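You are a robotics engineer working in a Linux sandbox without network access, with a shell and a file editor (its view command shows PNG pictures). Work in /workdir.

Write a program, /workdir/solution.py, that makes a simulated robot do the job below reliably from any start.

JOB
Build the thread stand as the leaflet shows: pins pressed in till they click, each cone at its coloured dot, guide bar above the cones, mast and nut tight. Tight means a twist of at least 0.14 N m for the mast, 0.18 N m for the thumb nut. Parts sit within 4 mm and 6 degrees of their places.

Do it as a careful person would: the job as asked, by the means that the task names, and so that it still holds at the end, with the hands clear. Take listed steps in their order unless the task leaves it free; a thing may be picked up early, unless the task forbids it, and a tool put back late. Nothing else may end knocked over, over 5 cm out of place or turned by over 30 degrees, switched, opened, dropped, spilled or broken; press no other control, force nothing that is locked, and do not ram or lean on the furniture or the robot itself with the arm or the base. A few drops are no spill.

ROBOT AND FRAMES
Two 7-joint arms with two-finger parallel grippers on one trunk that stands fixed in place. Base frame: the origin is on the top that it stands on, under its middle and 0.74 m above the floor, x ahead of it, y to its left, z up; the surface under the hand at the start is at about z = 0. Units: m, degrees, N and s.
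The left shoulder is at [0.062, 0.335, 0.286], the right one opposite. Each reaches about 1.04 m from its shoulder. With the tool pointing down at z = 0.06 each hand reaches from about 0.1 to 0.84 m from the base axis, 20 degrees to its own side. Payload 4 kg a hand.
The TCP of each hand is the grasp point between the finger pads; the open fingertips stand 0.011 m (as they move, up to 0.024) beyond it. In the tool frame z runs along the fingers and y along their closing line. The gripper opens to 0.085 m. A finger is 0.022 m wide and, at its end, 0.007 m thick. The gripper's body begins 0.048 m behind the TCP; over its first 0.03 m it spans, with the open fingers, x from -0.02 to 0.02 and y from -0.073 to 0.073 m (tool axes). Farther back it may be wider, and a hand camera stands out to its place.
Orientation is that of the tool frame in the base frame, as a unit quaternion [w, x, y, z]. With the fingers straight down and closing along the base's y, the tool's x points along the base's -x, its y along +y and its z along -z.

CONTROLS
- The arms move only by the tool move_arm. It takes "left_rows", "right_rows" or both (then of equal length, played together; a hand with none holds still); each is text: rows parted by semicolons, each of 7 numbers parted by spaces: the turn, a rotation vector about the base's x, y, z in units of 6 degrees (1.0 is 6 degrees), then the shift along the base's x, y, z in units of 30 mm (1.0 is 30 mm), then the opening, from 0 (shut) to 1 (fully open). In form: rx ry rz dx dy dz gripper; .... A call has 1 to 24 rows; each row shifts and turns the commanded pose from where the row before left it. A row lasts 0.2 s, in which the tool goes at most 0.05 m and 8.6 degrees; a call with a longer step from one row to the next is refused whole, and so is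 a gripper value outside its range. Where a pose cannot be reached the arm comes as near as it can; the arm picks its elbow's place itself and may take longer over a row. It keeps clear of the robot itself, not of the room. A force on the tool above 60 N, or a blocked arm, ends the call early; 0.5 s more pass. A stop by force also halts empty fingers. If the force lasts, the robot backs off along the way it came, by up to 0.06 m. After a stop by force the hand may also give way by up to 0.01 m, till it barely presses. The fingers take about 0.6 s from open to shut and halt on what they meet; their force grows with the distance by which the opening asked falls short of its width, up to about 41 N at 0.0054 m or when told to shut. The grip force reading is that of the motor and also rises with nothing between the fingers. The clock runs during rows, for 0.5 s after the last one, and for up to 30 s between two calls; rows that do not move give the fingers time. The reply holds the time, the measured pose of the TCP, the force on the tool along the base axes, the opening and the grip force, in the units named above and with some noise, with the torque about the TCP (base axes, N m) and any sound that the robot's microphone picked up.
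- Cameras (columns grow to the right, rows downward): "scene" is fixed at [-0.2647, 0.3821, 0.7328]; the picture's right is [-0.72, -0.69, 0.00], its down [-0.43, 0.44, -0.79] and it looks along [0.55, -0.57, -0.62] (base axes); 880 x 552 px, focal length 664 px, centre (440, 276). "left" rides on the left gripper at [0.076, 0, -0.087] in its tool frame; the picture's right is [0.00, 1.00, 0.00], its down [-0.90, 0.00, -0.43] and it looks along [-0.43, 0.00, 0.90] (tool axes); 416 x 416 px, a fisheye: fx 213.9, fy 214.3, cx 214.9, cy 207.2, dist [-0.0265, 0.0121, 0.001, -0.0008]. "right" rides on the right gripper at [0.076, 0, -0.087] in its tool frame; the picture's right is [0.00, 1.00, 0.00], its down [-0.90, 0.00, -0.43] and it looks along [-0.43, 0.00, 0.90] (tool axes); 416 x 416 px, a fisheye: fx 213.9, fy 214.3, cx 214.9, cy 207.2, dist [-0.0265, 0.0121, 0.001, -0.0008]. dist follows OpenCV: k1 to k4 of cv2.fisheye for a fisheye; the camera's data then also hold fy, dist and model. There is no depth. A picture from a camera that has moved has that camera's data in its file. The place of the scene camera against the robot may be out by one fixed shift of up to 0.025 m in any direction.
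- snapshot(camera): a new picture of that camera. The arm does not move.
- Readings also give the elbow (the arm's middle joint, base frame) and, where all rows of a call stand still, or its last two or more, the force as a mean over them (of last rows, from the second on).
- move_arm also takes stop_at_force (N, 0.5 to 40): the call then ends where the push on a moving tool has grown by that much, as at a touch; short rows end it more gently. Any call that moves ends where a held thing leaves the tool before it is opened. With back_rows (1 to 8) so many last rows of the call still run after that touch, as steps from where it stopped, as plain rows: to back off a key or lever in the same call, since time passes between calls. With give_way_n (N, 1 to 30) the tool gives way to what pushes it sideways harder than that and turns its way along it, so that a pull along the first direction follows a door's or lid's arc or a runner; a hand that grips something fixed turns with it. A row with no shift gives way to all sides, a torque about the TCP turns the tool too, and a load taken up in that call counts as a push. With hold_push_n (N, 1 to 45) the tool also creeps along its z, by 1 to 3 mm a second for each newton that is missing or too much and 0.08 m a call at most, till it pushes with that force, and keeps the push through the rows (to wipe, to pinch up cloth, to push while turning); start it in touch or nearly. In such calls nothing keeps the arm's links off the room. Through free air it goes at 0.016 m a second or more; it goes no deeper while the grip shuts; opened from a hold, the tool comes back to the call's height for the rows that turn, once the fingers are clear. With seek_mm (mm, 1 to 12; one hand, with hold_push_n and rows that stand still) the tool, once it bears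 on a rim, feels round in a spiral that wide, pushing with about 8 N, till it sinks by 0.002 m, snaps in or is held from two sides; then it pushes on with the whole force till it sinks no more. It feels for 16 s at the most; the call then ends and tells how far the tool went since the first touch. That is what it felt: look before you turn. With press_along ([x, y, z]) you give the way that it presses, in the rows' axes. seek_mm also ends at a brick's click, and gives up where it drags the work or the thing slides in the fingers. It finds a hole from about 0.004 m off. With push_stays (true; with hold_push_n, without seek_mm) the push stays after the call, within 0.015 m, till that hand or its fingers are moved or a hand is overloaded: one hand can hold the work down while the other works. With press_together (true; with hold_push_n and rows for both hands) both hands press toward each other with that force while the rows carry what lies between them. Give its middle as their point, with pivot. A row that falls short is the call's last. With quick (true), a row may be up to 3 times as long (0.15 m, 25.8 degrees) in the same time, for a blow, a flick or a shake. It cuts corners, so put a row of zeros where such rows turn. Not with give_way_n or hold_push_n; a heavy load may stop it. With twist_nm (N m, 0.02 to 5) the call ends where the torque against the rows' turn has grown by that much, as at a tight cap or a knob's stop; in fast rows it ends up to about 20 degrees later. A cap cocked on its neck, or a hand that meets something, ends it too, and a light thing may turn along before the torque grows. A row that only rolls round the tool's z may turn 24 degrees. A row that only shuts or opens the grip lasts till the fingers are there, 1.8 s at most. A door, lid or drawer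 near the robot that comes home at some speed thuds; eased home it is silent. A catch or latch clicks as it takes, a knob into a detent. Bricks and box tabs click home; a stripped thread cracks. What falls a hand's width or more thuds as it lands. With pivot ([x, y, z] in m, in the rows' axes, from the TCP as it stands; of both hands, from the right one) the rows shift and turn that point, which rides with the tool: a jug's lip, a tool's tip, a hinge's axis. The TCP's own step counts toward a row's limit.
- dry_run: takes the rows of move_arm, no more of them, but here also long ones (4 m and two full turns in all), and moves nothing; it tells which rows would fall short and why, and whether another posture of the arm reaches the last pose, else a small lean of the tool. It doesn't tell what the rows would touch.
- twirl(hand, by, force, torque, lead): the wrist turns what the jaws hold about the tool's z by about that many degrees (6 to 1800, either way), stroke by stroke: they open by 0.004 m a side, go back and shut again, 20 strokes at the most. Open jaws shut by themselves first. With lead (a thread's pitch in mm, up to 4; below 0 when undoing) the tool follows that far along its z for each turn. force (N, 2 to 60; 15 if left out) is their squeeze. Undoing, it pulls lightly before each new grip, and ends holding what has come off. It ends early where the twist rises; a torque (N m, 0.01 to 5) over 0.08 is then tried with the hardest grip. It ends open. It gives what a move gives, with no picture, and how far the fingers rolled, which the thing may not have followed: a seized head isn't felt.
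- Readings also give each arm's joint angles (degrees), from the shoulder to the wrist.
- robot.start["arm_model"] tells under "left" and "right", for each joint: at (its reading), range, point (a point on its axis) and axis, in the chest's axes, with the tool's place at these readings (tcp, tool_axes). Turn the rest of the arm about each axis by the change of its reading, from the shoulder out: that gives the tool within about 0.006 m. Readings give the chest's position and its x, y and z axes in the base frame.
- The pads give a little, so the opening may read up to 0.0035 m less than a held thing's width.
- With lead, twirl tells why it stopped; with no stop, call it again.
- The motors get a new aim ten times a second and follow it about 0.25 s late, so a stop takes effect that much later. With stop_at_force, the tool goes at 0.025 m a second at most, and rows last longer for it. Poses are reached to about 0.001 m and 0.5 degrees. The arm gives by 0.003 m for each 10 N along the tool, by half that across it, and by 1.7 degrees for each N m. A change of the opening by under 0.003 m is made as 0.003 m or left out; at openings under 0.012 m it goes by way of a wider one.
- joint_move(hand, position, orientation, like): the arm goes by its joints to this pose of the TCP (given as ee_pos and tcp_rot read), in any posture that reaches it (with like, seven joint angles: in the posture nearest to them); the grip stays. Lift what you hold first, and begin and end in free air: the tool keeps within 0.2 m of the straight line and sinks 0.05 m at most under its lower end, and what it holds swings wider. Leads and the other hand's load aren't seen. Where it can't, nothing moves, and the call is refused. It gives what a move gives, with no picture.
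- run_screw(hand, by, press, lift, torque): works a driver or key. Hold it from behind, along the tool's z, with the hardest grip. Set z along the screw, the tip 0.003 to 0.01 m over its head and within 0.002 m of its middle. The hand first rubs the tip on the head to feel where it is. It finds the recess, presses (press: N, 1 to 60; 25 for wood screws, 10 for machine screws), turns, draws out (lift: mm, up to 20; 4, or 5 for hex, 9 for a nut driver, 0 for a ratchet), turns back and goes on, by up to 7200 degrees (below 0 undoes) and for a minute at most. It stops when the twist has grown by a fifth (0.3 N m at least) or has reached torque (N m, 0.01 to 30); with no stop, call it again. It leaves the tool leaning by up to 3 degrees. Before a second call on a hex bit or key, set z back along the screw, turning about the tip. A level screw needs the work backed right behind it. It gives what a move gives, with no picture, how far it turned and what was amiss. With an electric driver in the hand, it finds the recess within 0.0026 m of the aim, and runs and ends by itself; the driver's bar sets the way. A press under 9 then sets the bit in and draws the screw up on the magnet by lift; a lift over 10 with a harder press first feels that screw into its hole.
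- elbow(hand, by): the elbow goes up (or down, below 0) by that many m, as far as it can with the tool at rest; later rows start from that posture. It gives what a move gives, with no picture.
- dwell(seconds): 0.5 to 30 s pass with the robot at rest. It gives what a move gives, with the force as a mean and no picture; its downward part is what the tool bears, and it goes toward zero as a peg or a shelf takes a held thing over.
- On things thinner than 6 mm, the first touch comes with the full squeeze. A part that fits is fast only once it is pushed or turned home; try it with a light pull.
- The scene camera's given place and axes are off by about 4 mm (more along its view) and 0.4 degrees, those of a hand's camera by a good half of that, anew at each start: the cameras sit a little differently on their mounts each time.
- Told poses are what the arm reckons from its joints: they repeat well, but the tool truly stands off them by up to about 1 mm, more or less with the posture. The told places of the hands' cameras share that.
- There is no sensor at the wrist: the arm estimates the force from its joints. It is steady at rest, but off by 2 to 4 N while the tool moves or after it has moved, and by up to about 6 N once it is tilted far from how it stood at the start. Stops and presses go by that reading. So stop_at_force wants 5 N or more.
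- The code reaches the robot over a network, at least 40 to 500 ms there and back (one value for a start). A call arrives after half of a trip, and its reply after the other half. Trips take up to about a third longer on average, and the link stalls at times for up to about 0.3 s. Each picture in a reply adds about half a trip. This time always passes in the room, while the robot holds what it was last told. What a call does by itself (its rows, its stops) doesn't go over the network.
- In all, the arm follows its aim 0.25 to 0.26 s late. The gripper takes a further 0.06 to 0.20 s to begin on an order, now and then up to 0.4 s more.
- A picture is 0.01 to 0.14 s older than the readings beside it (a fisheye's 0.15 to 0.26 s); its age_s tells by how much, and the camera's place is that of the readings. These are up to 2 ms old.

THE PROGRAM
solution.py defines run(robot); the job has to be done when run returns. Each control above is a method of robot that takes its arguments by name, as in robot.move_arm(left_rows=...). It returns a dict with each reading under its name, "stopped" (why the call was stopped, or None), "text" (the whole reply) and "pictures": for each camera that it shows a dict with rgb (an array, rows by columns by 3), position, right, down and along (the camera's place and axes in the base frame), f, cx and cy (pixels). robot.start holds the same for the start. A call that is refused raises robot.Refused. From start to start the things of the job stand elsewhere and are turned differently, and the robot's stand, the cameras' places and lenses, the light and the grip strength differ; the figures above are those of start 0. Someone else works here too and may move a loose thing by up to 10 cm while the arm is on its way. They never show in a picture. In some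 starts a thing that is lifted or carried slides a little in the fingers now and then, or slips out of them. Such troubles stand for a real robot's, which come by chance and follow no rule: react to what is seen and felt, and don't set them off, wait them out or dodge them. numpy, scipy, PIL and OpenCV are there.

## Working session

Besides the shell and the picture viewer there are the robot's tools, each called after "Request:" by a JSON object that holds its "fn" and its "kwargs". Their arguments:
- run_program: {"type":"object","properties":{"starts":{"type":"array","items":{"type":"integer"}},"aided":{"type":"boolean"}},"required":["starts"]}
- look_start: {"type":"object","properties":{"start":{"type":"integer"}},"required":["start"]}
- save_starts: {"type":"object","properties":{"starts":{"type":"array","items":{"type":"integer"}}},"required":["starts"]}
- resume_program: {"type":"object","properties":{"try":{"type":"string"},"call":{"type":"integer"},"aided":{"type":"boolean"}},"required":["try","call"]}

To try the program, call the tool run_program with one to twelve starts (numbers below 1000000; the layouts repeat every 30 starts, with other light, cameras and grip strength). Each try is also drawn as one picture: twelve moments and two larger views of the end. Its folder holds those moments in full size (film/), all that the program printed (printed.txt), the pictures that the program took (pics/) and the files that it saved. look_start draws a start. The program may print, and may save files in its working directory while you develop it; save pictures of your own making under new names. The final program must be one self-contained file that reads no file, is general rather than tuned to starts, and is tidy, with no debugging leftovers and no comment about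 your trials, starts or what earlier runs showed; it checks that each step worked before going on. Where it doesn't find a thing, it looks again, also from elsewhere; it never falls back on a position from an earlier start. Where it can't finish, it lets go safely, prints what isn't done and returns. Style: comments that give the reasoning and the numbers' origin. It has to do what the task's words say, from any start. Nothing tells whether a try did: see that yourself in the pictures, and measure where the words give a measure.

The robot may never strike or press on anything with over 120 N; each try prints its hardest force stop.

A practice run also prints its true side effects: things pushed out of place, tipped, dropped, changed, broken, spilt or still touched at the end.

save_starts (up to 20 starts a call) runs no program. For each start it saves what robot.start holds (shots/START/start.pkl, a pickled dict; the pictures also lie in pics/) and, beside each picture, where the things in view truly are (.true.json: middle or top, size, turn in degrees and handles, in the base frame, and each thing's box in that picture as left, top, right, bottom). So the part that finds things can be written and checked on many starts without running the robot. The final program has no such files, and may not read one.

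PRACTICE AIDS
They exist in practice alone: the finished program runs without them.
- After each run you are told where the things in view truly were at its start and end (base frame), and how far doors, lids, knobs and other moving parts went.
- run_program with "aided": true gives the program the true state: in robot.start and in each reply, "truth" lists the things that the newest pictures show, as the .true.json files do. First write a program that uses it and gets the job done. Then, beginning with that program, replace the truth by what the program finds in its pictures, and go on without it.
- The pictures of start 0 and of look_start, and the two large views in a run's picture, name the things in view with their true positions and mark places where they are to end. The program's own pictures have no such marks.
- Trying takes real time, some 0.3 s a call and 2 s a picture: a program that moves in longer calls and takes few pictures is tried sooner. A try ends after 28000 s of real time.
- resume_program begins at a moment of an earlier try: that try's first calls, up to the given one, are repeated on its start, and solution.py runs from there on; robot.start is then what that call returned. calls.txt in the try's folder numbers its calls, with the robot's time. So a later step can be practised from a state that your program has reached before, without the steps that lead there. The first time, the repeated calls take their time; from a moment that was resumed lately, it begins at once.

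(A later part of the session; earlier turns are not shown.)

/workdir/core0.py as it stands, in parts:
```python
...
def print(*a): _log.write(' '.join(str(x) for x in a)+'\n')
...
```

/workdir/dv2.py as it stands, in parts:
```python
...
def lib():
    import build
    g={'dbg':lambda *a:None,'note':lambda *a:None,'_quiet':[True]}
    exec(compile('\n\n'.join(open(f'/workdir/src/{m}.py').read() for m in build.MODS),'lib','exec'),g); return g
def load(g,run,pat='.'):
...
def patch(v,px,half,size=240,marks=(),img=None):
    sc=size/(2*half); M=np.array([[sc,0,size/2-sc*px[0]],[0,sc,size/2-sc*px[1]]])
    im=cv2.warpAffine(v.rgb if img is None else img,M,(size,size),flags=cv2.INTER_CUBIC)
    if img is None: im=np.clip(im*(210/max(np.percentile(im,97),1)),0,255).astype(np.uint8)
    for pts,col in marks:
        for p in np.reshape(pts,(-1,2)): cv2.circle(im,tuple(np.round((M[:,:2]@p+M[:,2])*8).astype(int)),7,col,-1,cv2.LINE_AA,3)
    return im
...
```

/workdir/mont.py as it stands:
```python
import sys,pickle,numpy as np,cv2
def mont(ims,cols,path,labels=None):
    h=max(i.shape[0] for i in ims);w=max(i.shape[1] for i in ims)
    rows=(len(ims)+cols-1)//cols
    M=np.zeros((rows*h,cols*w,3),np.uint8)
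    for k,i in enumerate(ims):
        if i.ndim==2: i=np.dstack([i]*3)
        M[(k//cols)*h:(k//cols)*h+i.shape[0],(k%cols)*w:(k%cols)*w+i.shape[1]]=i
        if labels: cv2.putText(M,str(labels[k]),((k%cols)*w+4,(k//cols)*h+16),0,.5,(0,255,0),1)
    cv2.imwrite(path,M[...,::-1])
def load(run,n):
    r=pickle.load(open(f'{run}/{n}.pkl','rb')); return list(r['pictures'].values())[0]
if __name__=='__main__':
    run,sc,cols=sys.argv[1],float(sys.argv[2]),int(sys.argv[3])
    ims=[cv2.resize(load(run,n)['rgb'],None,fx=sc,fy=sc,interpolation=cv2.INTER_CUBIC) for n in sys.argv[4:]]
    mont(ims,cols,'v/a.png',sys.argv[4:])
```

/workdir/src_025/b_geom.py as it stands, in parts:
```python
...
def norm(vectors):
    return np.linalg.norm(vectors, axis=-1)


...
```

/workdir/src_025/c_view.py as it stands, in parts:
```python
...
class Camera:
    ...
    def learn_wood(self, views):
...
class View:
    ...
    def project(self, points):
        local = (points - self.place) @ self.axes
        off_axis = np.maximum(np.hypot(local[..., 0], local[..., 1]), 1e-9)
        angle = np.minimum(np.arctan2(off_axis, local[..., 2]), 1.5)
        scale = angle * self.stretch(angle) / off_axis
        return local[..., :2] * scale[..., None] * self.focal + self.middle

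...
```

Request:
{"fn": "run_program", "kwargs": {"starts": [91,95,96,97,99,100,101,102,104]}}

```text
start 91: the program ran to its end; ended at 1881 s after 816 calls; force stops 0; side effects: none; picture: runs/025_start91/film.png
truly, at the start (base frame, m): thread stand base middle [0.319, -0.148, 0.015], turned -92.0 degrees; cone seat middle [0.188, -0.051, 0.007], turned -6.0 degrees; thread cone middle [0.386, -0.502, 0.031], turned -105.0 degrees; spool cap middle [0.246, 0.165, 0.008], turned -150.0 degrees; cone seat middle [0.17, 0.088, 0.007], turned -108.0 degrees; thread cone middle [0.198, -0.297, 0.031], turned 161.0 degrees; spool cap middle [0.259, 0.048, 0.008], turned 161.0 degrees; cone seat middle [0.124, -0.133, 0.007], turned 103.0 degrees; thread cone middle [0.462, -0.341, 0.031], turned -93.0 degrees; spool cap middle [0.327, 0.16, 0.008], turned -165.0 degrees; cone seat middle [0.204, -0.138, 0.007], turned -137.0 degrees; thread cone middle [0.287, -0.408, 0.031], turned 20.0 degrees; spool cap middle [0.175, 0.161, 0.008], turned 7.0 degrees; guide bar middle [0.396, -0.206, 0.006], turned 89.0 degrees; mast middle [0.457, -0.268, 0.098], turned 177.0 degrees; spool pin middle [0.458, -0.017, 0.053], turned -178.0 degrees
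truly, at the end (base frame, m): thread stand base middle [0.319, -0.148, 0.015], turned -92.0 degrees; cone seat middle [0.314, -0.27, 0.023], turned 146.0 degrees; thread cone middle [0.324, -0.027, 0.06], turned -29.0 degrees; spool cap middle [0.324, -0.026, 0.099], turned -147.0 degrees; cone seat middle [0.32, -0.096, 0.023], turned -86.0 degrees; thread cone middle [0.321, -0.097, 0.06], turned -171.0 degrees; spool cap middle [0.321, -0.096, 0.099], turned 152.0 degrees; cone seat middle [0.317, -0.201, 0.023], turned 71.0 degrees; thread cone middle [0.316, -0.201, 0.06], turned -17.0 degrees; spool cap middle [0.315, -0.271, 0.099], turned -167.0 degrees; cone seat middle [0.324, -0.026, 0.023], turned -128.0 degrees; thread cone middle [0.315, -0.271, 0.06], turned -23.0 degrees; spool cap middle [0.317, -0.201, 0.099], turned 17.0 degrees; guide bar middle [0.32, -0.148, 0.172], turned 90.0 degrees; mast middle [0.319, -0.148, 0.102], turned -158.0 degrees; spool pin middle [0.315, -0.27, 0.064], turned -161.0 degrees
seat at socket 4: the seat is no longer where it was
The thread stand is built.

start 95: the program ran to its end; ended at 1744 s after 886 calls; force stops 0; side effects: none; picture: runs/025_start95/film.png
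truly, at the start (base frame, m): thread stand base middle [0.291, -0.18, 0.015], turned -98.0 degrees; cone seat middle [0.095, 0.194, 0.007], turned 110.0 degrees; thread cone middle [0.373, -0.597, 0.031], turned -125.0 degrees; spool cap middle [0.477, 0.118, 0.008], turned 49.0 degrees; cone seat middle [0.267, 0.08, 0.007], turned 103.0 degrees; thread cone middle [0.161, -0.32, 0.031], turned -49.0 degrees; spool cap middle [0.154, -0.217, 0.008], turned -176.0 degrees; cone seat middle [0.148, 0.109, 0.007], turned -63.0 degrees; thread cone middle [0.277, -0.415, 0.031], turned 65.0 degrees; spool cap middle [0.193, -0.064, 0.008], turned 7.0 degrees; cone seat middle [0.365, 0.119, 0.007], turned 64.0 degrees; thread cone middle [0.416, -0.515, 0.031], turned -107.0 degrees; spool cap middle [0.355, 0.026, 0.008], turned -33.0 degrees; guide bar middle [0.383, -0.259, 0.006], turned -91.0 degrees; mast middle [0.447, -0.354, 0.098], turned 176.0 degrees; spool pin middle [0.446, -0.097, 0.053], turned -177.0 degrees
truly, at the end (base frame, m): thread stand base middle [0.287, -0.179, 0.015], turned -100.0 degrees; cone seat middle [0.266, -0.299, 0.023], turned 123.0 degrees; thread cone middle [0.307, -0.059, 0.06], turned -82.0 degrees; spool cap middle [0.279, -0.231, 0.099], turned 44.0 degrees; cone seat middle [0.307, -0.058, 0.023], turned 12.0 degrees; thread cone middle [0.296, -0.128, 0.06], turned 4.0 degrees; spool cap middle [0.267, -0.3, 0.099], turned 175.0 degrees; cone seat middle [0.279, -0.23, 0.023], turned -53.0 degrees; thread cone middle [0.279, -0.231, 0.06], turned 7.0 degrees; spool cap middle [0.307, -0.059, 0.099], turned -3.0 degrees; cone seat middle [0.296, -0.128, 0.023], turned -12.0 degrees; thread cone middle [0.267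, -0.3, 0.06], turned -26.0 degrees; spool cap middle [0.295, -0.128, 0.099], turned -25.0 degrees; guide bar middle [0.287, -0.179, 0.172], turned -98.0 degrees; mast middle [0.287, -0.179, 0.102], turned -113.0 degrees; spool pin middle [0.278, -0.23, 0.064], turned -164.0 degrees
pin at socket 3: the part slipped out of the fingers
pin at socket 3: it is not in its socket
seat at socket 3: the seat is no longer where it was
The thread stand is built.

start 96: the program ran to its end; ended at 1962 s after 891 calls; force stops 0; side effects: none; picture: runs/025_start96/film.png
truly, at the start (base frame, m): thread stand base middle [0.292, -0.185, 0.015], turned -88.0 degrees; cone seat middle [0.235, 0.048, 0.007], turned 65.0 degrees; thread cone middle [0.427, -0.633, 0.031], turned 131.0 degrees; spool cap middle [0.226, 0.117, 0.008], turned -49.0 degrees; cone seat middle [0.168, -0.239, 0.007], turned 146.0 degrees; thread cone middle [0.187, -0.373, 0.031], turned -162.0 degrees; spool cap middle [0.098, -0.068, 0.008], turned -94.0 degrees; cone seat middle [0.145, 0.09, 0.007], turned 13.0 degrees; thread cone middle [0.394, -0.461, 0.031], turned -7.0 degrees; spool cap middle [0.337, 0.058, 0.008], turned 39.0 degrees; cone seat middle [0.454, 0.114, 0.007], turned 55.0 degrees; thread cone middle [0.247, -0.489, 0.031], turned 156.0 degrees; spool cap middle [0.388, -0.073, 0.008], turned -119.0 degrees; guide bar middle [0.377, -0.274, 0.006], turned -89.0 degrees; mast middle [0.444, -0.328, 0.098], turned -178.0 degrees; spool pin middle [0.475, -0.093, 0.053], turned -179.0 degrees
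truly, at the end (base frame, m): thread stand base middle [0.292, -0.185, 0.015], turned -88.0 degrees; cone seat middle [0.294, -0.236, 0.023], turned 74.0 degrees; thread cone middle [0.289, -0.062, 0.06], turned -155.0 degrees; spool cap middle [0.288, -0.063, 0.099], turned -55.0 degrees; cone seat middle [0.295, -0.306, 0.023], turned 22.0 degrees; thread cone middle [0.291, -0.132, 0.06], turned -46.0 degrees; spool cap middle [0.296, -0.306, 0.099], turned -165.0 degrees; cone seat middle [0.289, -0.062, 0.023], turned -178.0 degrees; thread cone middle [0.295, -0.237, 0.06], turned 66.0 degrees; spool cap middle [0.294, -0.237, 0.099], turned 72.0 degrees; cone seat middle [0.291, -0.133, 0.023], turned -8.0 degrees; thread cone middle [0.296, -0.306, 0.06], turned 170.0 degrees; spool cap middle [0.291, -0.132, 0.099], turned -99.0 degrees; guide bar middle [0.291, -0.184, 0.172], turned -88.0 degrees; mast middle [0.292, -0.185, 0.102], turned -111.0 degrees; spool pin middle [0.294, -0.237, 0.064], turned -178.0 degrees
seat at socket 2: the seat is no longer where it was
yellow cone at socket 2: the part slipped out of the fingers
The thread stand is built.

start 97: the program ran to its end; ended at 2633 s after 1029 calls; force stops 0; side effects: none; picture: runs/025_start97/film.png
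truly, at the start (base frame, m): thread stand base middle [0.178, 0.008, 0.015], turned -94.0 degrees; cone seat middle [0.157, 0.257, 0.007], turned -27.0 degrees; thread cone middle [0.31, -0.412, 0.031], turned -23.0 degrees; spool cap middle [0.289, -0.05, 0.008], turned 96.0 degrees; cone seat middle [0.443, 0.286, 0.007], turned 54.0 degrees; thread cone middle [0.314, -0.16, 0.031], turned 77.0 degrees; spool cap middle [0.182, 0.319, 0.008], turned -179.0 degrees; cone seat middle [0.318, 0.142, 0.007], turned -27.0 degrees; thread cone middle [0.317, -0.252, 0.031], turned 176.0 degrees; spool cap middle [0.457, 0.186, 0.008], turned -96.0 degrees; cone seat middle [0.369, 0.311, 0.007], turned 4.0 degrees; thread cone middle [0.196, -0.25, 0.031], turned -69.0 degrees; spool cap middle [0.251, 0.229, 0.008], turned 130.0 degrees; guide bar middle [0.373, -0.055, 0.006], turned 89.0 degrees; mast middle [0.451, -0.173, 0.098], turned -176.0 degrees; spool pin middle [0.443, 0.099, 0.053], turned 176.0 degrees
truly, at the end (base frame, m): thread stand base middle [0.178, 0.008, 0.015], turned -94.0 degrees; cone seat middle [0.124, 0.158, 0.023], turned -69.0 degrees; thread cone middle [0.31, -0.412, 0.031], turned -23.0 degrees; spool cap middle [0.289, -0.05, 0.008], turned 96.0 degrees; cone seat middle [0.182, 0.061, 0.023], turned 12.0 degrees; thread cone middle [0.314, -0.16, 0.031], turned 77.0 degrees; spool cap middle [0.182, 0.319, 0.008], turned -179.0 degrees; cone seat middle [0.173, -0.044, 0.023], turned -44.0 degrees; thread cone middle [0.317, -0.252, 0.031], turned 176.0 degrees; spool cap middle [0.457, 0.186, 0.008], turned -96.0 degrees; cone seat middle [0.187, 0.131, 0.023], turned 44.0 degrees; thread cone middle [0.196, -0.25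, 0.031], turned -69.0 degrees; spool cap middle [0.251, 0.229, 0.008], turned 130.0 degrees; guide bar middle [0.373, -0.055, 0.006], turned 89.0 degrees; mast middle [0.178, 0.008, 0.102], turned -120.0 degrees; spool pin middle [0.168, -0.113, 0.064], turned 88.0 degrees
seat at socket 4: the seat is no longer where it was
seat at socket 4: the part slipped out of the fingers
seat at socket 4: no loose seat is in view
seat at socket 4: no loose seat is in view
seat at socket 4: no loose seat is in view
seat at socket 4: no loose seat is in view
seat at socket 4: no loose seat is in view
seat at socket 4: no loose seat is in view
seat at socket 4: no loose seat is in view
seat at socket 4: no loose seat is in view
Stopped: the seat at socket 4 failed 10 times. Not done: seat at socket 4, yellow cone at socket 2, green cone at socket 3, red cone at socket 1, blue cone at socket 4, cap at socket 2, cap at socket 3, cap at socket 1, cap at socket 4, bar, nut.

start 99: the program ran to its end; ended at 1792 s after 858 calls; force stops 0; side effects: none; picture: runs/025_start99/film.png
truly, at the start (base frame, m): thread stand base middle [0.297, -0.188, 0.015], turned -89.0 degrees; cone seat middle [0.113, 0.106, 0.007], turned -146.0 degrees; thread cone middle [0.368, -0.486, 0.031], turned 91.0 degrees; spool cap middle [0.101, -0.025, 0.008], turned -144.0 degrees; cone seat middle [0.237, 0.092, 0.007], turned -103.0 degrees; thread cone middle [0.303, -0.387, 0.031], turned -88.0 degrees; spool cap middle [0.421, 0.043, 0.008], turned -139.0 degrees; cone seat middle [0.264, 0.016, 0.007], turned -154.0 degrees; thread cone middle [0.434, -0.443, 0.031], turned -118.0 degrees; spool cap middle [0.189, -0.271, 0.008], turned -149.0 degrees; cone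 seat middle [0.196, -0.146, 0.007], turned 25.0 degrees; thread cone middle [0.183, -0.5, 0.031], turned -53.0 degrees; spool cap middle [0.319, 0.126, 0.008], turned 53.0 degrees; guide bar middle [0.382, -0.27, 0.006], turned -90.0 degrees; mast middle [0.459, -0.325, 0.098], turned -179.0 degrees; spool pin middle [0.453, -0.083, 0.053], turned 174.0 degrees
truly, at the end (base frame, m): thread stand base middle [0.297, -0.189, 0.015], turned -89.0 degrees; cone seat middle [0.299, -0.241, 0.023], turned -120.0 degrees; thread cone middle [0.295, -0.068, 0.06], turned 133.0 degrees; spool cap middle [0.295, -0.066, 0.099], turned 175.0 degrees; cone seat middle [0.297, -0.137, 0.023], turned 167.0 degrees; thread cone middle [0.297, -0.135, 0.06], turned 16.0 degrees; spool cap middle [0.297, -0.136, 0.099], turned -176.0 degrees; cone seat middle [0.296, -0.066, 0.023], turned -159.0 degrees; thread cone middle [0.298, -0.241, 0.06], turned -44.0 degrees; spool cap middle [0.299, -0.312, 0.099], turned -154.0 degrees; cone seat middle [0.299, -0.312, 0.023], turned -161.0 degrees; thread cone middle [0.299, -0.312, 0.06], turned -52.0 degrees; spool cap middle [0.298, -0.241, 0.099], turned 54.0 degrees; guide bar middle [0.298, -0.189, 0.172], turned -85.0 degrees; mast middle [0.297, -0.189, 0.102], turned -114.0 degrees; spool pin middle [0.298, -0.241, 0.064], turned 170.0 degrees
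seat at socket 2: the seat is no longer where it was
The thread stand is built.

start 100: the program ran to its end; ended at 1470 s after 759 calls; force stops 0; side effects: none; picture: runs/025_start100/film.png
truly, at the start (base frame, m): thread stand base middle [0.245, -0.135, 0.015], turned -90.0 degrees; cone seat middle [0.182, 0.079, 0.007], turned -97.0 degrees; thread cone middle [0.199, -0.523, 0.031], turned 57.0 degrees; spool cap middle [0.316, 0.179, 0.008], turned 155.0 degrees; cone seat middle [0.112, 0.026, 0.007], turned 174.0 degrees; thread cone middle [0.144, -0.297, 0.031], turned -107.0 degrees; spool cap middle [0.256, 0.058, 0.008], turned -176.0 degrees; cone seat middle [0.062, 0.129, 0.007], turned -175.0 degrees; thread cone middle [0.334, -0.423, 0.031], turned 9.0 degrees; spool cap middle [0.326, 0.007, 0.008], turned -178.0 degrees; cone seat middle [0.24, 0.181, 0.007], turned 141.0 degrees; thread cone middle [0.104, -0.433, 0.031], turned -57.0 degrees; spool cap middle [0.118, -0.073, 0.008], turned 123.0 degrees; guide bar middle [0.334, -0.24, 0.006], turned -90.0 degrees; mast middle [0.408, -0.256, 0.098], turned 171.0 degrees; spool pin middle [0.429, 0.012, 0.053], turned 171.0 degrees
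truly, at the end (base frame, m): thread stand base middle [0.245, -0.135, 0.015], turned -90.0 degrees; cone seat middle [0.245, -0.187, 0.023], turned -117.0 degrees; thread cone middle [0.244, -0.013, 0.06], turned -111.0 degrees; spool cap middle [0.245, -0.257, 0.099], turned 167.0 degrees; cone seat middle [0.245, -0.084, 0.023], turned 173.0 degrees; thread cone middle [0.245, -0.084, 0.06], turned -77.0 degrees; spool cap middle [0.244, -0.083, 0.099], turned 154.0 degrees; cone seat middle [0.246, -0.257, 0.023], turned -138.0 degrees; thread cone middle [0.245, -0.186, 0.06], turned 76.0 degrees; spool cap middle [0.245, -0.188, 0.099], turned 137.0 degrees; cone seat middle [0.245, -0.013, 0.023], turned -166.0 degrees; thread cone middle [0.245, -0.256, 0.06], turned -28.0 degrees; spool cap middle [0.244, -0.013, 0.099], turned 158.0 degrees; guide bar middle [0.244, -0.135, 0.172], turned -91.0 degrees; mast middle [0.245, -0.135, 0.102], turned 173.0 degrees; spool pin middle [0.245, -0.187, 0.064], turned 171.0 degrees
The thread stand is built.

start 101: the program ran to its end; ended at 1931 s after 939 calls; force stops 0; side effects: none; picture: runs/025_start101/film.png
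truly, at the start (base frame, m): thread stand base middle [0.24, -0.036, 0.015], turned -87.0 degrees; cone seat middle [0.103, -0.001, 0.007], turned -82.0 degrees; thread cone middle [0.285, -0.455, 0.031], turned 48.0 degrees; spool cap middle [0.405, 0.2, 0.008], turned 142.0 degrees; cone seat middle [0.179, 0.279, 0.007], turned 5.0 degrees; thread cone middle [0.23, -0.266, 0.031], turned 136.0 degrees; spool cap middle [0.22, 0.214, 0.008], turned -77.0 degrees; cone seat middle [0.016, 0.227, 0.007], turned 131.0 degrees; thread cone middle [0.416, -0.344, 0.031], turned 75.0 degrees; spool cap middle [0.096, 0.151, 0.008], turned 127.0 degrees; cone seat middle [0.329, 0.225, 0.007], turned 170.0 degrees; thread cone middle [0.313, -0.344, 0.031], turned -53.0 degrees; spool cap middle [0.346, 0.054, 0.008], turned -65.0 degrees; guide bar middle [0.344, -0.141, 0.006], turned -90.0 degrees; mast middle [0.414, -0.186, 0.098], turned -179.0 degrees; spool pin middle [0.429, 0.05, 0.053], turned 177.0 degrees
truly, at the end (base frame, m): thread stand base middle [0.24, -0.036, 0.015], turned -87.0 degrees; cone seat middle [0.234, 0.085, 0.023], turned -85.0 degrees; thread cone middle [0.233, 0.087, 0.06], turned 44.0 degrees; spool cap middle [0.232, 0.086, 0.099], turned 103.0 degrees; cone seat middle [0.236, 0.016, 0.023], turned 32.0 degrees; thread cone middle [0.236, 0.015, 0.06], turned 115.0 degrees; spool cap middle [0.242, -0.088, 0.099], turned -55.0 degrees; cone seat middle [0.246, -0.157, 0.023], turned 133.0 degrees; thread cone middle [0.242, -0.088, 0.06], turned 74.0 degrees; spool cap middle [0.237, 0.015, 0.099], turned 112.0 degrees; cone seat middle [0.243, -0.088, 0.023], turned -152.0 degrees; thread cone middle [0.247, -0.159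, 0.06], turned -8.0 degrees; spool cap middle [0.247, -0.158, 0.099], turned -54.0 degrees; guide bar middle [0.24, -0.036, 0.172], turned -88.0 degrees; mast middle [0.24, -0.036, 0.102], turned -174.0 degrees; spool pin middle [0.246, -0.158, 0.064], turned 113.0 degrees
seat at socket 3: the seat is no longer where it was
cap at socket 2: the part slipped out of the fingers
The thread stand is built.

start 102: the program ran to its end; ended at 2005 s after 865 calls; force stops 0; side effects: none; picture: runs/025_start102/film.png
truly, at the start (base frame, m): thread stand base middle [0.269, -0.185, 0.015], turned -89.0 degrees; cone seat middle [0.126, 0.006, 0.007], turned -94.0 degrees; thread cone middle [0.25, -0.54, 0.031], turned 74.0 degrees; spool cap middle [0.163, -0.146, 0.008], turned 134.0 degrees; cone seat middle [0.159, 0.091, 0.007], turned 49.0 degrees; thread cone middle [0.155, -0.385, 0.031], turned 127.0 degrees; spool cap middle [0.228, 0.04, 0.008], turned 1.0 degrees; cone seat middle [0.304, 0.069, 0.007], turned 180.0 degrees; thread cone middle [0.437, -0.441, 0.031], turned 2.0 degrees; spool cap middle [0.401, -0.164, 0.008], turned 170.0 degrees; cone seat middle [0.429, 0.102, 0.007], turned -67.0 degrees; thread cone middle [0.417, -0.509, 0.031], turned 118.0 degrees; spool cap middle [0.093, -0.153, 0.008], turned 38.0 degrees; guide bar middle [0.35, -0.262, 0.006], turned -92.0 degrees; mast middle [0.455, -0.338, 0.098], turned -176.0 degrees; spool pin middle [0.481, -0.083, 0.053], turned 175.0 degrees
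truly, at the end (base frame, m): thread stand base middle [0.269, -0.185, 0.015], turned -89.0 degrees; cone seat middle [0.271, -0.307, 0.023], turned -131.0 degrees; thread cone middle [0.267, -0.063, 0.06], turned 123.0 degrees; spool cap middle [0.267, -0.064, 0.099], turned 138.0 degrees; cone seat middle [0.267, -0.063, 0.023], turned -136.0 degrees; thread cone middle [0.268, -0.133, 0.06], turned -121.0 degrees; spool cap middle [0.268, -0.134, 0.099], turned -3.0 degrees; cone seat middle [0.27, -0.236, 0.023], turned -120.0 degrees; thread cone middle [0.27, -0.237, 0.06], turned 87.0 degrees; spool cap middle [0.27, -0.237, 0.099], turned -147.0 degrees; cone seat middle [0.268, -0.134, 0.023], turned -116.0 degrees; thread cone middle [0.271, -0.307, 0.06], turned 9.0 degrees; spool cap middle [0.27, -0.308, 0.099], turned 82.0 degrees; guide bar middle [0.269, -0.186, 0.172], turned -88.0 degrees; mast middle [0.269, -0.185, 0.102], turned -173.0 degrees; spool pin middle [0.269, -0.237, 0.064], turned 171.0 degrees
blue cone at socket 4: the part slipped out of the fingers
cap at socket 2: the cap is no longer where it was
The thread stand is built.

start 104: the program ran to its end; ended at 2350 s after 1047 calls; force stops 0; side effects: none; picture: runs/025_start104/film.png
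truly, at the start (base frame, m): thread stand base middle [0.295, -0.185, 0.015], turned -90.0 degrees; cone seat middle [0.152, -0.09, 0.007], turned -94.0 degrees; thread cone middle [0.441, -0.548, 0.031], turned -57.0 degrees; spool cap middle [0.105, 0.068, 0.008], turned -131.0 degrees; cone seat middle [0.244, 0.106, 0.007], turned 23.0 degrees; thread cone middle [0.169, -0.327, 0.031], turned 130.0 degrees; spool cap middle [0.099, 0.134, 0.008], turned 92.0 degrees; cone seat middle [0.075, -0.08, 0.007], turned -53.0 degrees; thread cone middle [0.271, -0.421, 0.031], turned 1.0 degrees; spool cap middle [0.421, 0.043, 0.008], turned 64.0 degrees; cone seat middle [0.226, 0.019, 0.007], turned 95.0 degrees; thread cone middle [0.436, -0.397, 0.031], turned 114.0 degrees; spool cap middle [0.163, -0.235, 0.008], turned -35.0 degrees; guide bar middle [0.382, -0.27, 0.006], turned -90.0 degrees; mast middle [0.467, -0.297, 0.098], turned -174.0 degrees; spool pin middle [0.47, -0.062, 0.053], turned 169.0 degrees
truly, at the end (base frame, m): thread stand base middle [0.295, -0.185, 0.015], turned -90.0 degrees; cone seat middle [0.294, -0.063, 0.023], turned -58.0 degrees; thread cone middle [0.294, -0.063, 0.06], turned -4.0 degrees; spool cap middle [0.296, -0.237, 0.099], turned -159.0 degrees; cone seat middle [0.295, -0.237, 0.023], turned 71.0 degrees; thread cone middle [0.294, -0.134, 0.06], turned -170.0 degrees; spool cap middle [0.294, -0.063, 0.099], turned 80.0 degrees; cone seat middle [0.294, -0.307, 0.023], turned -94.0 degrees; thread cone middle [0.296, -0.237, 0.06], turned -65.0 degrees; spool cap middle [0.295, -0.133, 0.099], turned 29.0 degrees; cone seat middle [0.294, -0.133, 0.023], turned 47.0 degrees; thread cone middle [0.295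, -0.308, 0.06], turned 150.0 degrees; spool cap middle [0.296, -0.308, 0.099], turned -16.0 degrees; guide bar middle [0.426, -0.269, 0.009], turned -72.0 degrees; mast middle [0.295, -0.185, 0.102], turned -118.0 degrees; spool pin middle [0.295, -0.237, 0.065], turned 166.0 degrees
pin at socket 1: the part slipped out of the fingers
red cone at socket 1: the part slipped out of the fingers
bar: the part slipped out of the fingers
bar: the fingers did not close on the bar
bar: the fingers did not close on the bar
bar: the bar is no longer where it was
bar: the fingers did not close on the bar
bar: the bar is no longer where it was
bar: the fingers did not close on the bar
bar: the fingers did not close on the bar
bar: the fingers did not close on the bar
bar: the bar is no longer where it was
Stopped: the bar failed 10 times. Not done: bar, nut.
```

View /workdir/runs/025_start97/film.png

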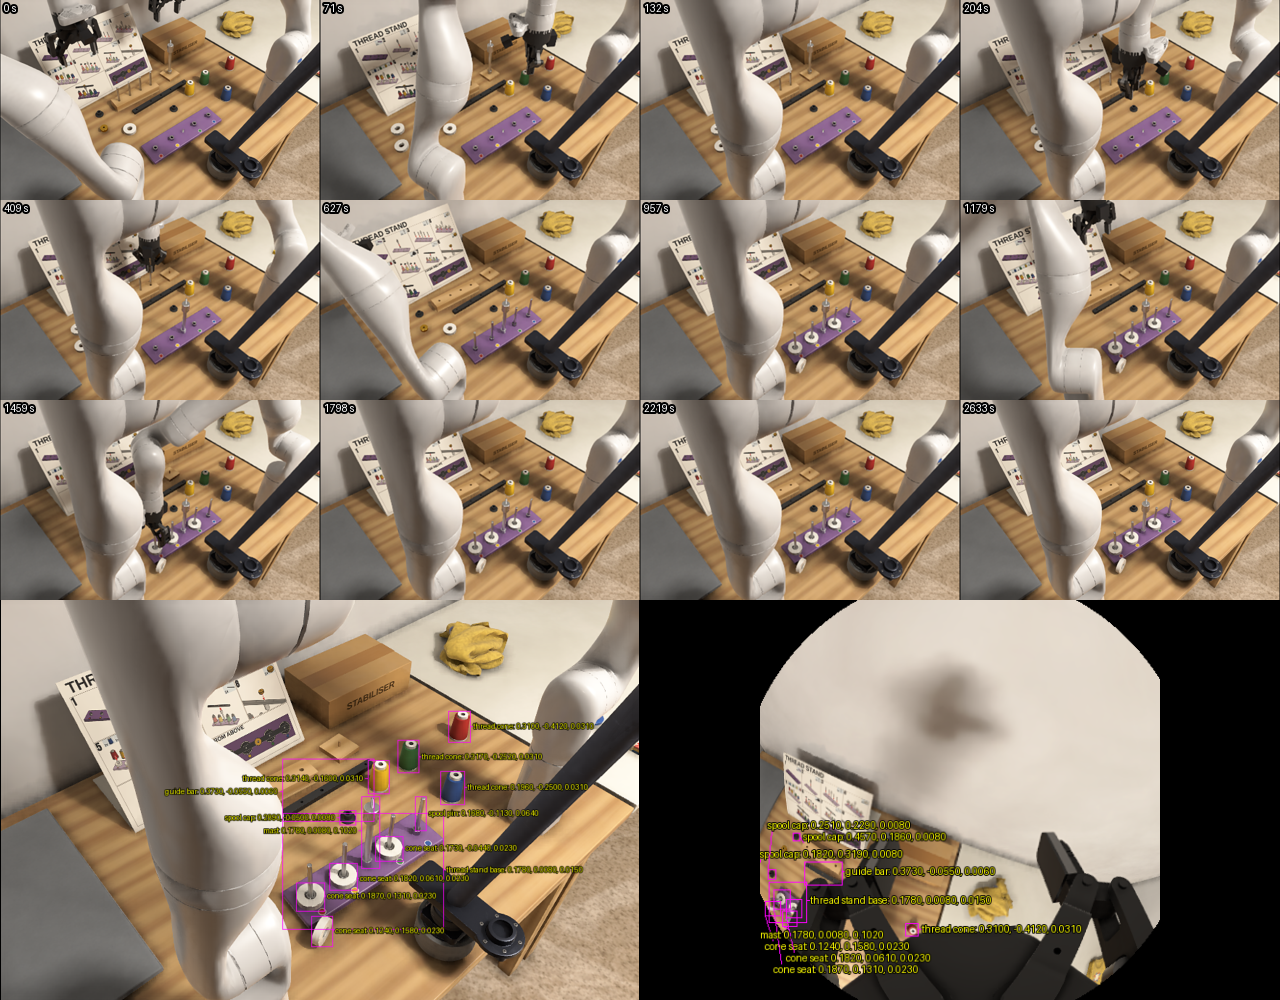

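View /workdir/runs/025_start104/film.png

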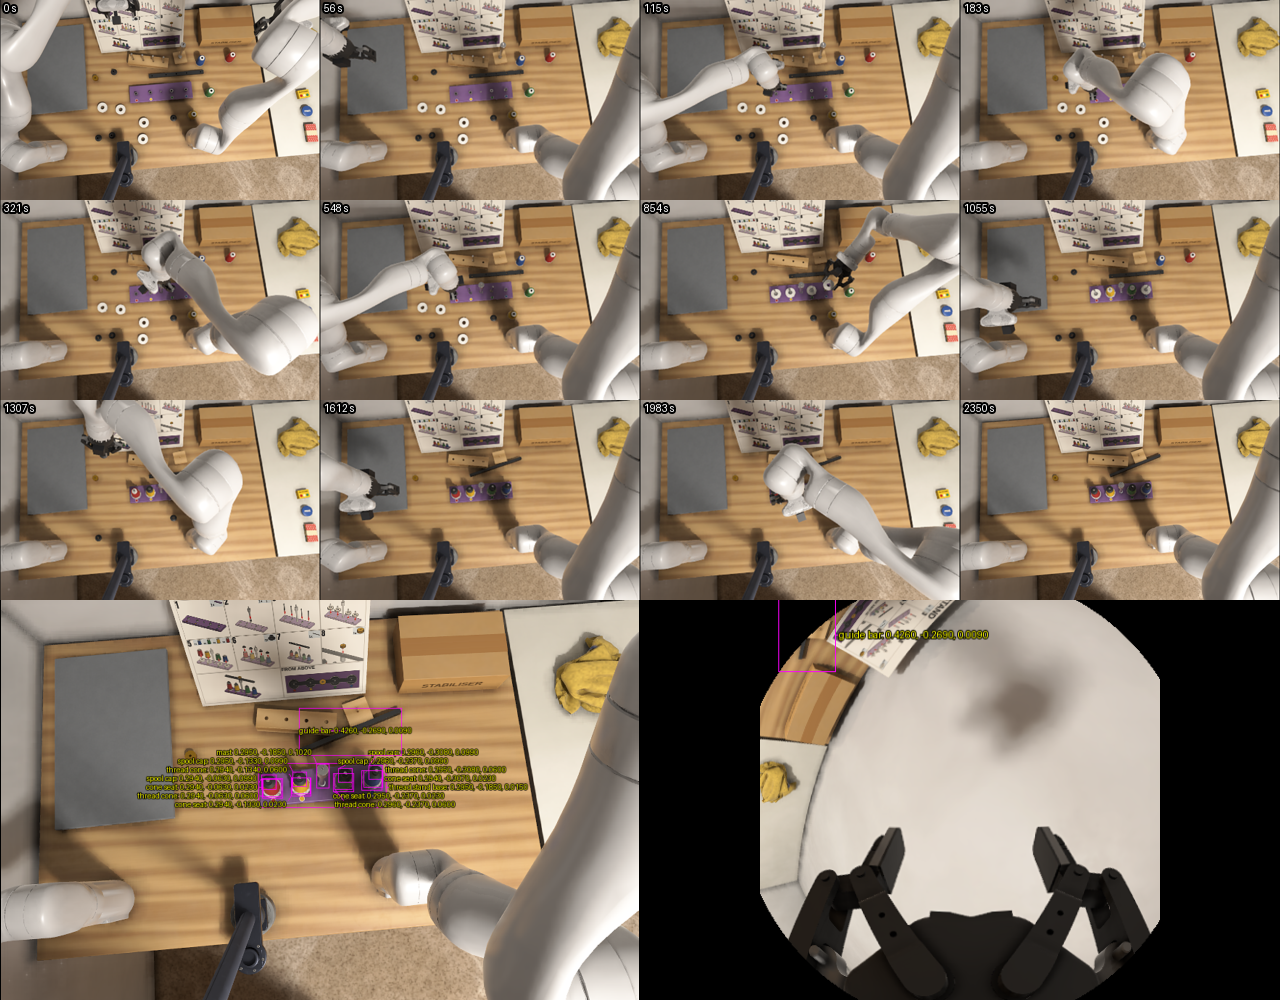

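```bash
cd /workdir && ls runs/025_start104 runs/025_start104/film; ls runs/025_start104/pics | wc -l; ls runs/025_start104/pics | tail -6; head -c 1200 runs/025_start104/calls.txt; echo; cat runs/025_start104/pics/$(ls runs/025_start104/pics | grep json | tail -1); cat dv.py | head -40
```

```text
runs/025_start104:
calls.txt
film
film.png
pics
printed.txt
solution.py

runs/025_start104/film:
00_0s.png
01_56s.png
02_115s.png
03_183s.png
04_321s.png
05_548s.png
06_854s.png
07_1055s.png
08_1307s.png
09_1612s.png
10_1983s.png
11_2350s.png
370
986_left.json
986_left.png
989_left.json
989_left.png
996_right.json
996_right.png
1 3.4 s joint_move
2 10.0 s joint_move
3 11.3 s dwell
4 11.6 s snapshot
5 14.1 s joint_move
6 15.4 s dwell
7 15.8 s snapshot
8 19.0 s joint_move
9 20.3 s dwell
10 20.6 s snapshot
11 29.3 s joint_move
12 30.6 s dwell
13 30.9 s snapshot
14 34.7 s joint_move
15 38.2 s joint_move
16 39.6 s dwell
17 39.9 s snapshot
18 50.0 s joint_move
19 51.4 s dwell
20 51.7 s snapshot
21 54.4 s joint_move
22 55.7 s dwell
23 56.0 s snapshot
24 59.7 s joint_move
25 61.0 s dwell
26 61.4 s snapshot
27 65.3 s move_arm
28 69.6 s joint_move
29 70.9 s dwell
30 71.2 s snapshot
31 72.3 s move_arm
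32 77.7 s joint_move
33 79.0 s dwell
34 79.3 s snapshot
35 80.5 s move_arm
36 85.8 s joint_move
37 87.1 s dwell
38 87.4 s snapshot
39 88.6 s move_arm
40 94.0 s joint_move
41 95.3 s dwell
42 95.6 s snapshot
43 97.4 s move_arm
44 98.5 s joint_move
45 99.7 s dwell
46 100.0 s snapshot
47 101.2 s move_arm
48 106.6 s joint_move
49 107.9 s dwell
50 108.2 s snapshot
51 109.4 s move_arm
52 114.7 s joint_move
53 116.0 s dwell
54 116.3 s snapshot
55 117.4 s move_arm
56 122.7 s joint_move
57 124.0 s dwell
58 124.4 s snapshot
59 126.3 s move_arm
60 131.3 s joint_move
61 132.9 s move_arm
62 136.1 s joint_move
63 137.4 s dwell
64 137
{"position": [0.4256, -0.2825, 0.1427], "right": [0.9621, 0.2729, -0.0024], "down": [0.2473, -0.8678, 0.4311], "along": [0.1156, -0.4154, -0.9023], "f": 213.9, "cx": 214.9, "cy": 207.2, "fy": 214.3, "dist": [-0.0265, 0.0121, 0.001, -0.0008], "model": "fisheye", "age_s": 0.245}import pickle,glob,sys,os,numpy as np,cv2
from mont import mont
def recs(run): return [pickle.load(open(f,'rb')) for f in sorted(glob.glob(f'{run}/p[0-9][0-9][0-9].pkl'))]
def rec(run,k): return pickle.load(open(f'{run}/p{k:03d}.pkl','rb'))
def lib(*mods):
    g={}; exec(compile(''.join(open(f'/workdir/src/{m}.py').read()+'\n\n' for m in mods),'lib','exec'),g); g.setdefault('dbg',lambda *a:None); return g
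def view(g,r,cam=None):
    h=r['hand']; w,x,y,z=r['read'][h+'_tcp_rot']; own=cam is None; cam=cam or g['Camera']()
    v=g['View'](cam,r['pic'],np.array(r['read'][h+'_ee_pos']),g['Rotation'].from_quat([x,y,z,w]).as_matrix(),r['read'][h+'_width']); v.tag=r['tag']; v.hand=h; v.truth=r['truth']
    if own: cam.learn_wood([v])
    return v
def run_views(g,run):
    cams={h:g['Camera']() for h in ('left','right')}; V=[view(g,r,cams[r['hand']]) for r in recs(run)]
    for h,c in cams.items():
        px=[v for v in V if v.hand==h and v.tag=='survey']
        if px: c.learn_wood(px)
    return V,cams
PAL={'wood':(190,140,80),'white':(255,255,255),'grey':(130,130,130),'black':(0,0,0),'purple':(160,0,200),'red':(255,0,0),'yellow':(255,255,0),'green':(0,200,0),'blue':(0,60,255)}
def classes(v): return (sum(v.colours[k][...,None]*np.array(c) for k,c in PAL.items())*np.where(v.free_depth>1,1,.35)[...,None]).astype(np.uint8)
def shot_views(g,s):
    d=pickle.load(open(f'/workdir/shots/{s}/start.pkl','rb')); out=[]
    for h in ('left','right'):
        out.append(view(g,dict(pic=d['pictures'][h],hand=h,read=d,tag=f'{s}{h[0]}',truth=None)))
    return out
def truth(s):
    import json; th={}
    for c in ['scene','left','right']:
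        for t in json.load(open(f'/workdir/shots/{s%30}/pics/000_{c}.true.json'))['things']: th[(t['name'],tuple(t['centre']))]=t
    o={}
    for t in th.values(): o.setdefault(t['name'],[]).append(t)
    return o
SHOTS=sorted(int(s) for s in os.listdir('/workdir/shots'))
if __name__=='__main__':
    run,sc,cols=sys.argv[1],float(sys.argv[2]),int(sys.argv[3]); ks=[int(a) for a in sys.argv[4:]]
    rs=[rec(run,k) for k in ks]
    mont([cv2.resize(r['pic']['rgb'],None,fx=sc,fy=sc,interpolation=cv2.INTER_CUBIC) for r in rs],cols,'v/a.png',[f"{k} {r['tag']}" for k,r in zip(ks,rs)])
```

```bash
cd /workdir && cat > dv3.py <<'EOF'
# views from the pics/ folder of a run of the final build
import json,glob,os,numpy as np,cv2
from dv2 import *
def pviews(g,run,lo=0,hi=9999):
    cams={h:g['Camera']() for h in ('left','right')}; V=[]
    C=np.array([[0,1,0],[-0.9,0,-0.43],[-0.43,0,0.9]]).T; C/=np.linalg.norm(C,axis=0)
    for f in sorted(glob.glob(f'/workdir/runs/{run}/pics/*t.json'),key=lambda f:int(os.path.basename(f).split('_')[0])):
        n,h=os.path.basename(f)[:-5].split('_'); n=int(n)
        if n==0 or not (n<30 or lo<=n<=hi): continue
        p=json.load(open(f)); p['rgb']=cv2.imread(f[:-4]+'png')[...,::-1].copy()
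        A=g['Rotation'].from_matrix(np.column_stack([p['right'],p['down'],p['along']])).as_matrix(); tool=A@C.T
        v=g['View'](cams[h],p,np.array(p['position'])-tool@g['CAMERA_IN_TOOL'],tool,0.085); v.k=n; v.hand=h; V.append(v)
    for h,c in cams.items(): c.learn_wood([v for v in V if v.hand==h and v.k<30 and abs(v.place[2]-.4)<.005])
    return V
EOF
python3 - <<'EOF'
import sys; sys.path.insert(0,'/workdir')
from dv3 import *
g=lib(); ims=[];lab=[]
for run,p,lo,r in (('025_start97',[0.124,0.158,0.023],450,0.05),('025_start104',[0.426,-0.269,0.009],700,0.1)):
    V=pviews(g,run,lo); p=np.array(p)
    W=[v for v in V if v.k>=lo and np.linalg.norm(v.place-p)<0.33]
    print(run,[(v.k,v.hand[0],round(float(np.linalg.norm(v.place-p)),2)) for v in W])
    W=sorted(W,key=lambda v:np.linalg.norm(v.place-p))[:10 if r<0.06 else 5]
    for v in W: ims.append(patch(v,v.project(p),r*214/np.linalg.norm(v.place-p),250)); lab.append(str(v.k))
mont(ims,5,'v/a.png',lab)
EOF
grep -n "dwell" runs/025_start104/calls.txt | awk '{print $1,$2}' | head -0; awk '$4=="dwell"{d=$1; getline; if($4!="snapshot") print d, $0}' runs/025_start104/calls.txt; echo; awk '$4=="dwell"{d=$1; getline; if($4!="snapshot") print d, $0}' runs/025_start97/calls.txt
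```

```text
025_start97 [(457, 'r', 0.18), (461, 'r', 0.22), (465, 'r', 0.22), (473, 'r', 0.16), (513, 'r', 0.19), (518, 'r', 0.2), (522, 'r', 0.24), (525, 'r', 0.2), (528, 'r', 0.2), (531, 'r', 0.2), (536, 'r', 0.19), (540, 'r', 0.27), (544, 'l', 0.27), (548, 'l', 0.31), (554, 'l', 0.29), (586, 'r', 0.21), (590, 'r', 0.18), (594, 'r', 0.23), (599, 'r', 0.2), (604, 'r', 0.2), (608, 'r', 0.2), (613, 'l', 0.21), (617, 'l', 0.26), (622, 'l', 0.27), (631, 'l', 0.3), (635, 'l', 0.3), (666, 'r', 0.19), (669, 'r', 0.24), (674, 'r', 0.2), (679, 'r', 0.2), (683, 'r', 0.2), (686, 'r', 0.2), (690, 'r', 0.18), (695, 'r', 0.28), (698, 'r', 0.31), (708, 'l', 0.26), (745, 'r', 0.21), (749, 'r', 0.23), (752, 'r', 0.18), (757, 'l', 0.32), (762, 'r', 0.21), (765, 'r', 0.26), (769, 'r', 0.2), (772, 'r', 0.2), (776, 'r', 0.19), (782, 'l', 0.27), (819, 'l', 0.23), (824, 'r', 0.18), (830, 'r', 0.21), (835, 'r', 0.2), (841, 'r', 0.2), (845, 'r', 0.2), (849, 'r', 0.31), (853, 'r', 0.19), (857, 'r', 0.22), (871, 'l', 0.26), (902, 'r', 0.23), (907, 'r', 0.2), (910, 'r', 0.19), (914, 'l', 0.27), (919, 'r', 0.19), (923, 'r', 0.22), (927, 'r', 0.2), (930, 'r', 0.2), (933, 'r', 0.2), (937, 'r', 0.25), (976, 'r', 0.2), (980, 'r', 0.23), (983, 'r', 0.18), (986, 'r', 0.2), (991, 'r', 0.2), (995, 'r', 0.2), (999, 'r', 0.3), (1002, 'r', 0.18), (1006, 'l', 0.3), (1014, 'l', 0.27), (1052, 'r', 0.2), (1055, 'r', 0.19), (1059, 'r', 0.23), (1062, 'r', 0.2), (1065, 'r', 0.2), (1069, 'r', 0.2), (1073, 'r', 0.24), (1077, 'r', 0.26), (1081, 'r', 0.18), (1090, 'l', 0.27)]
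025_start104 [(701, 'r', 0.32), (719, 'r', 0.33), (737, 'l', 0.27), (749, 'l', 0.29), (765, 'l', 0.16), (807, 'l', 0.2), (847, 'r', 0.21), (886, 'r', 0.13), (920, 'l', 0.2), (959, 'l', 0.15), (996, 'r', 0.13), (1034, 'l', 0.2), (1074, 'r', 0.21), (1112, 'l', 0.16)]
235 236 541.6 s move_arm
483 484 1018.3 s move_arm
714 715 1457.7 s joint_move

432 433 924.7 s move_arm
```

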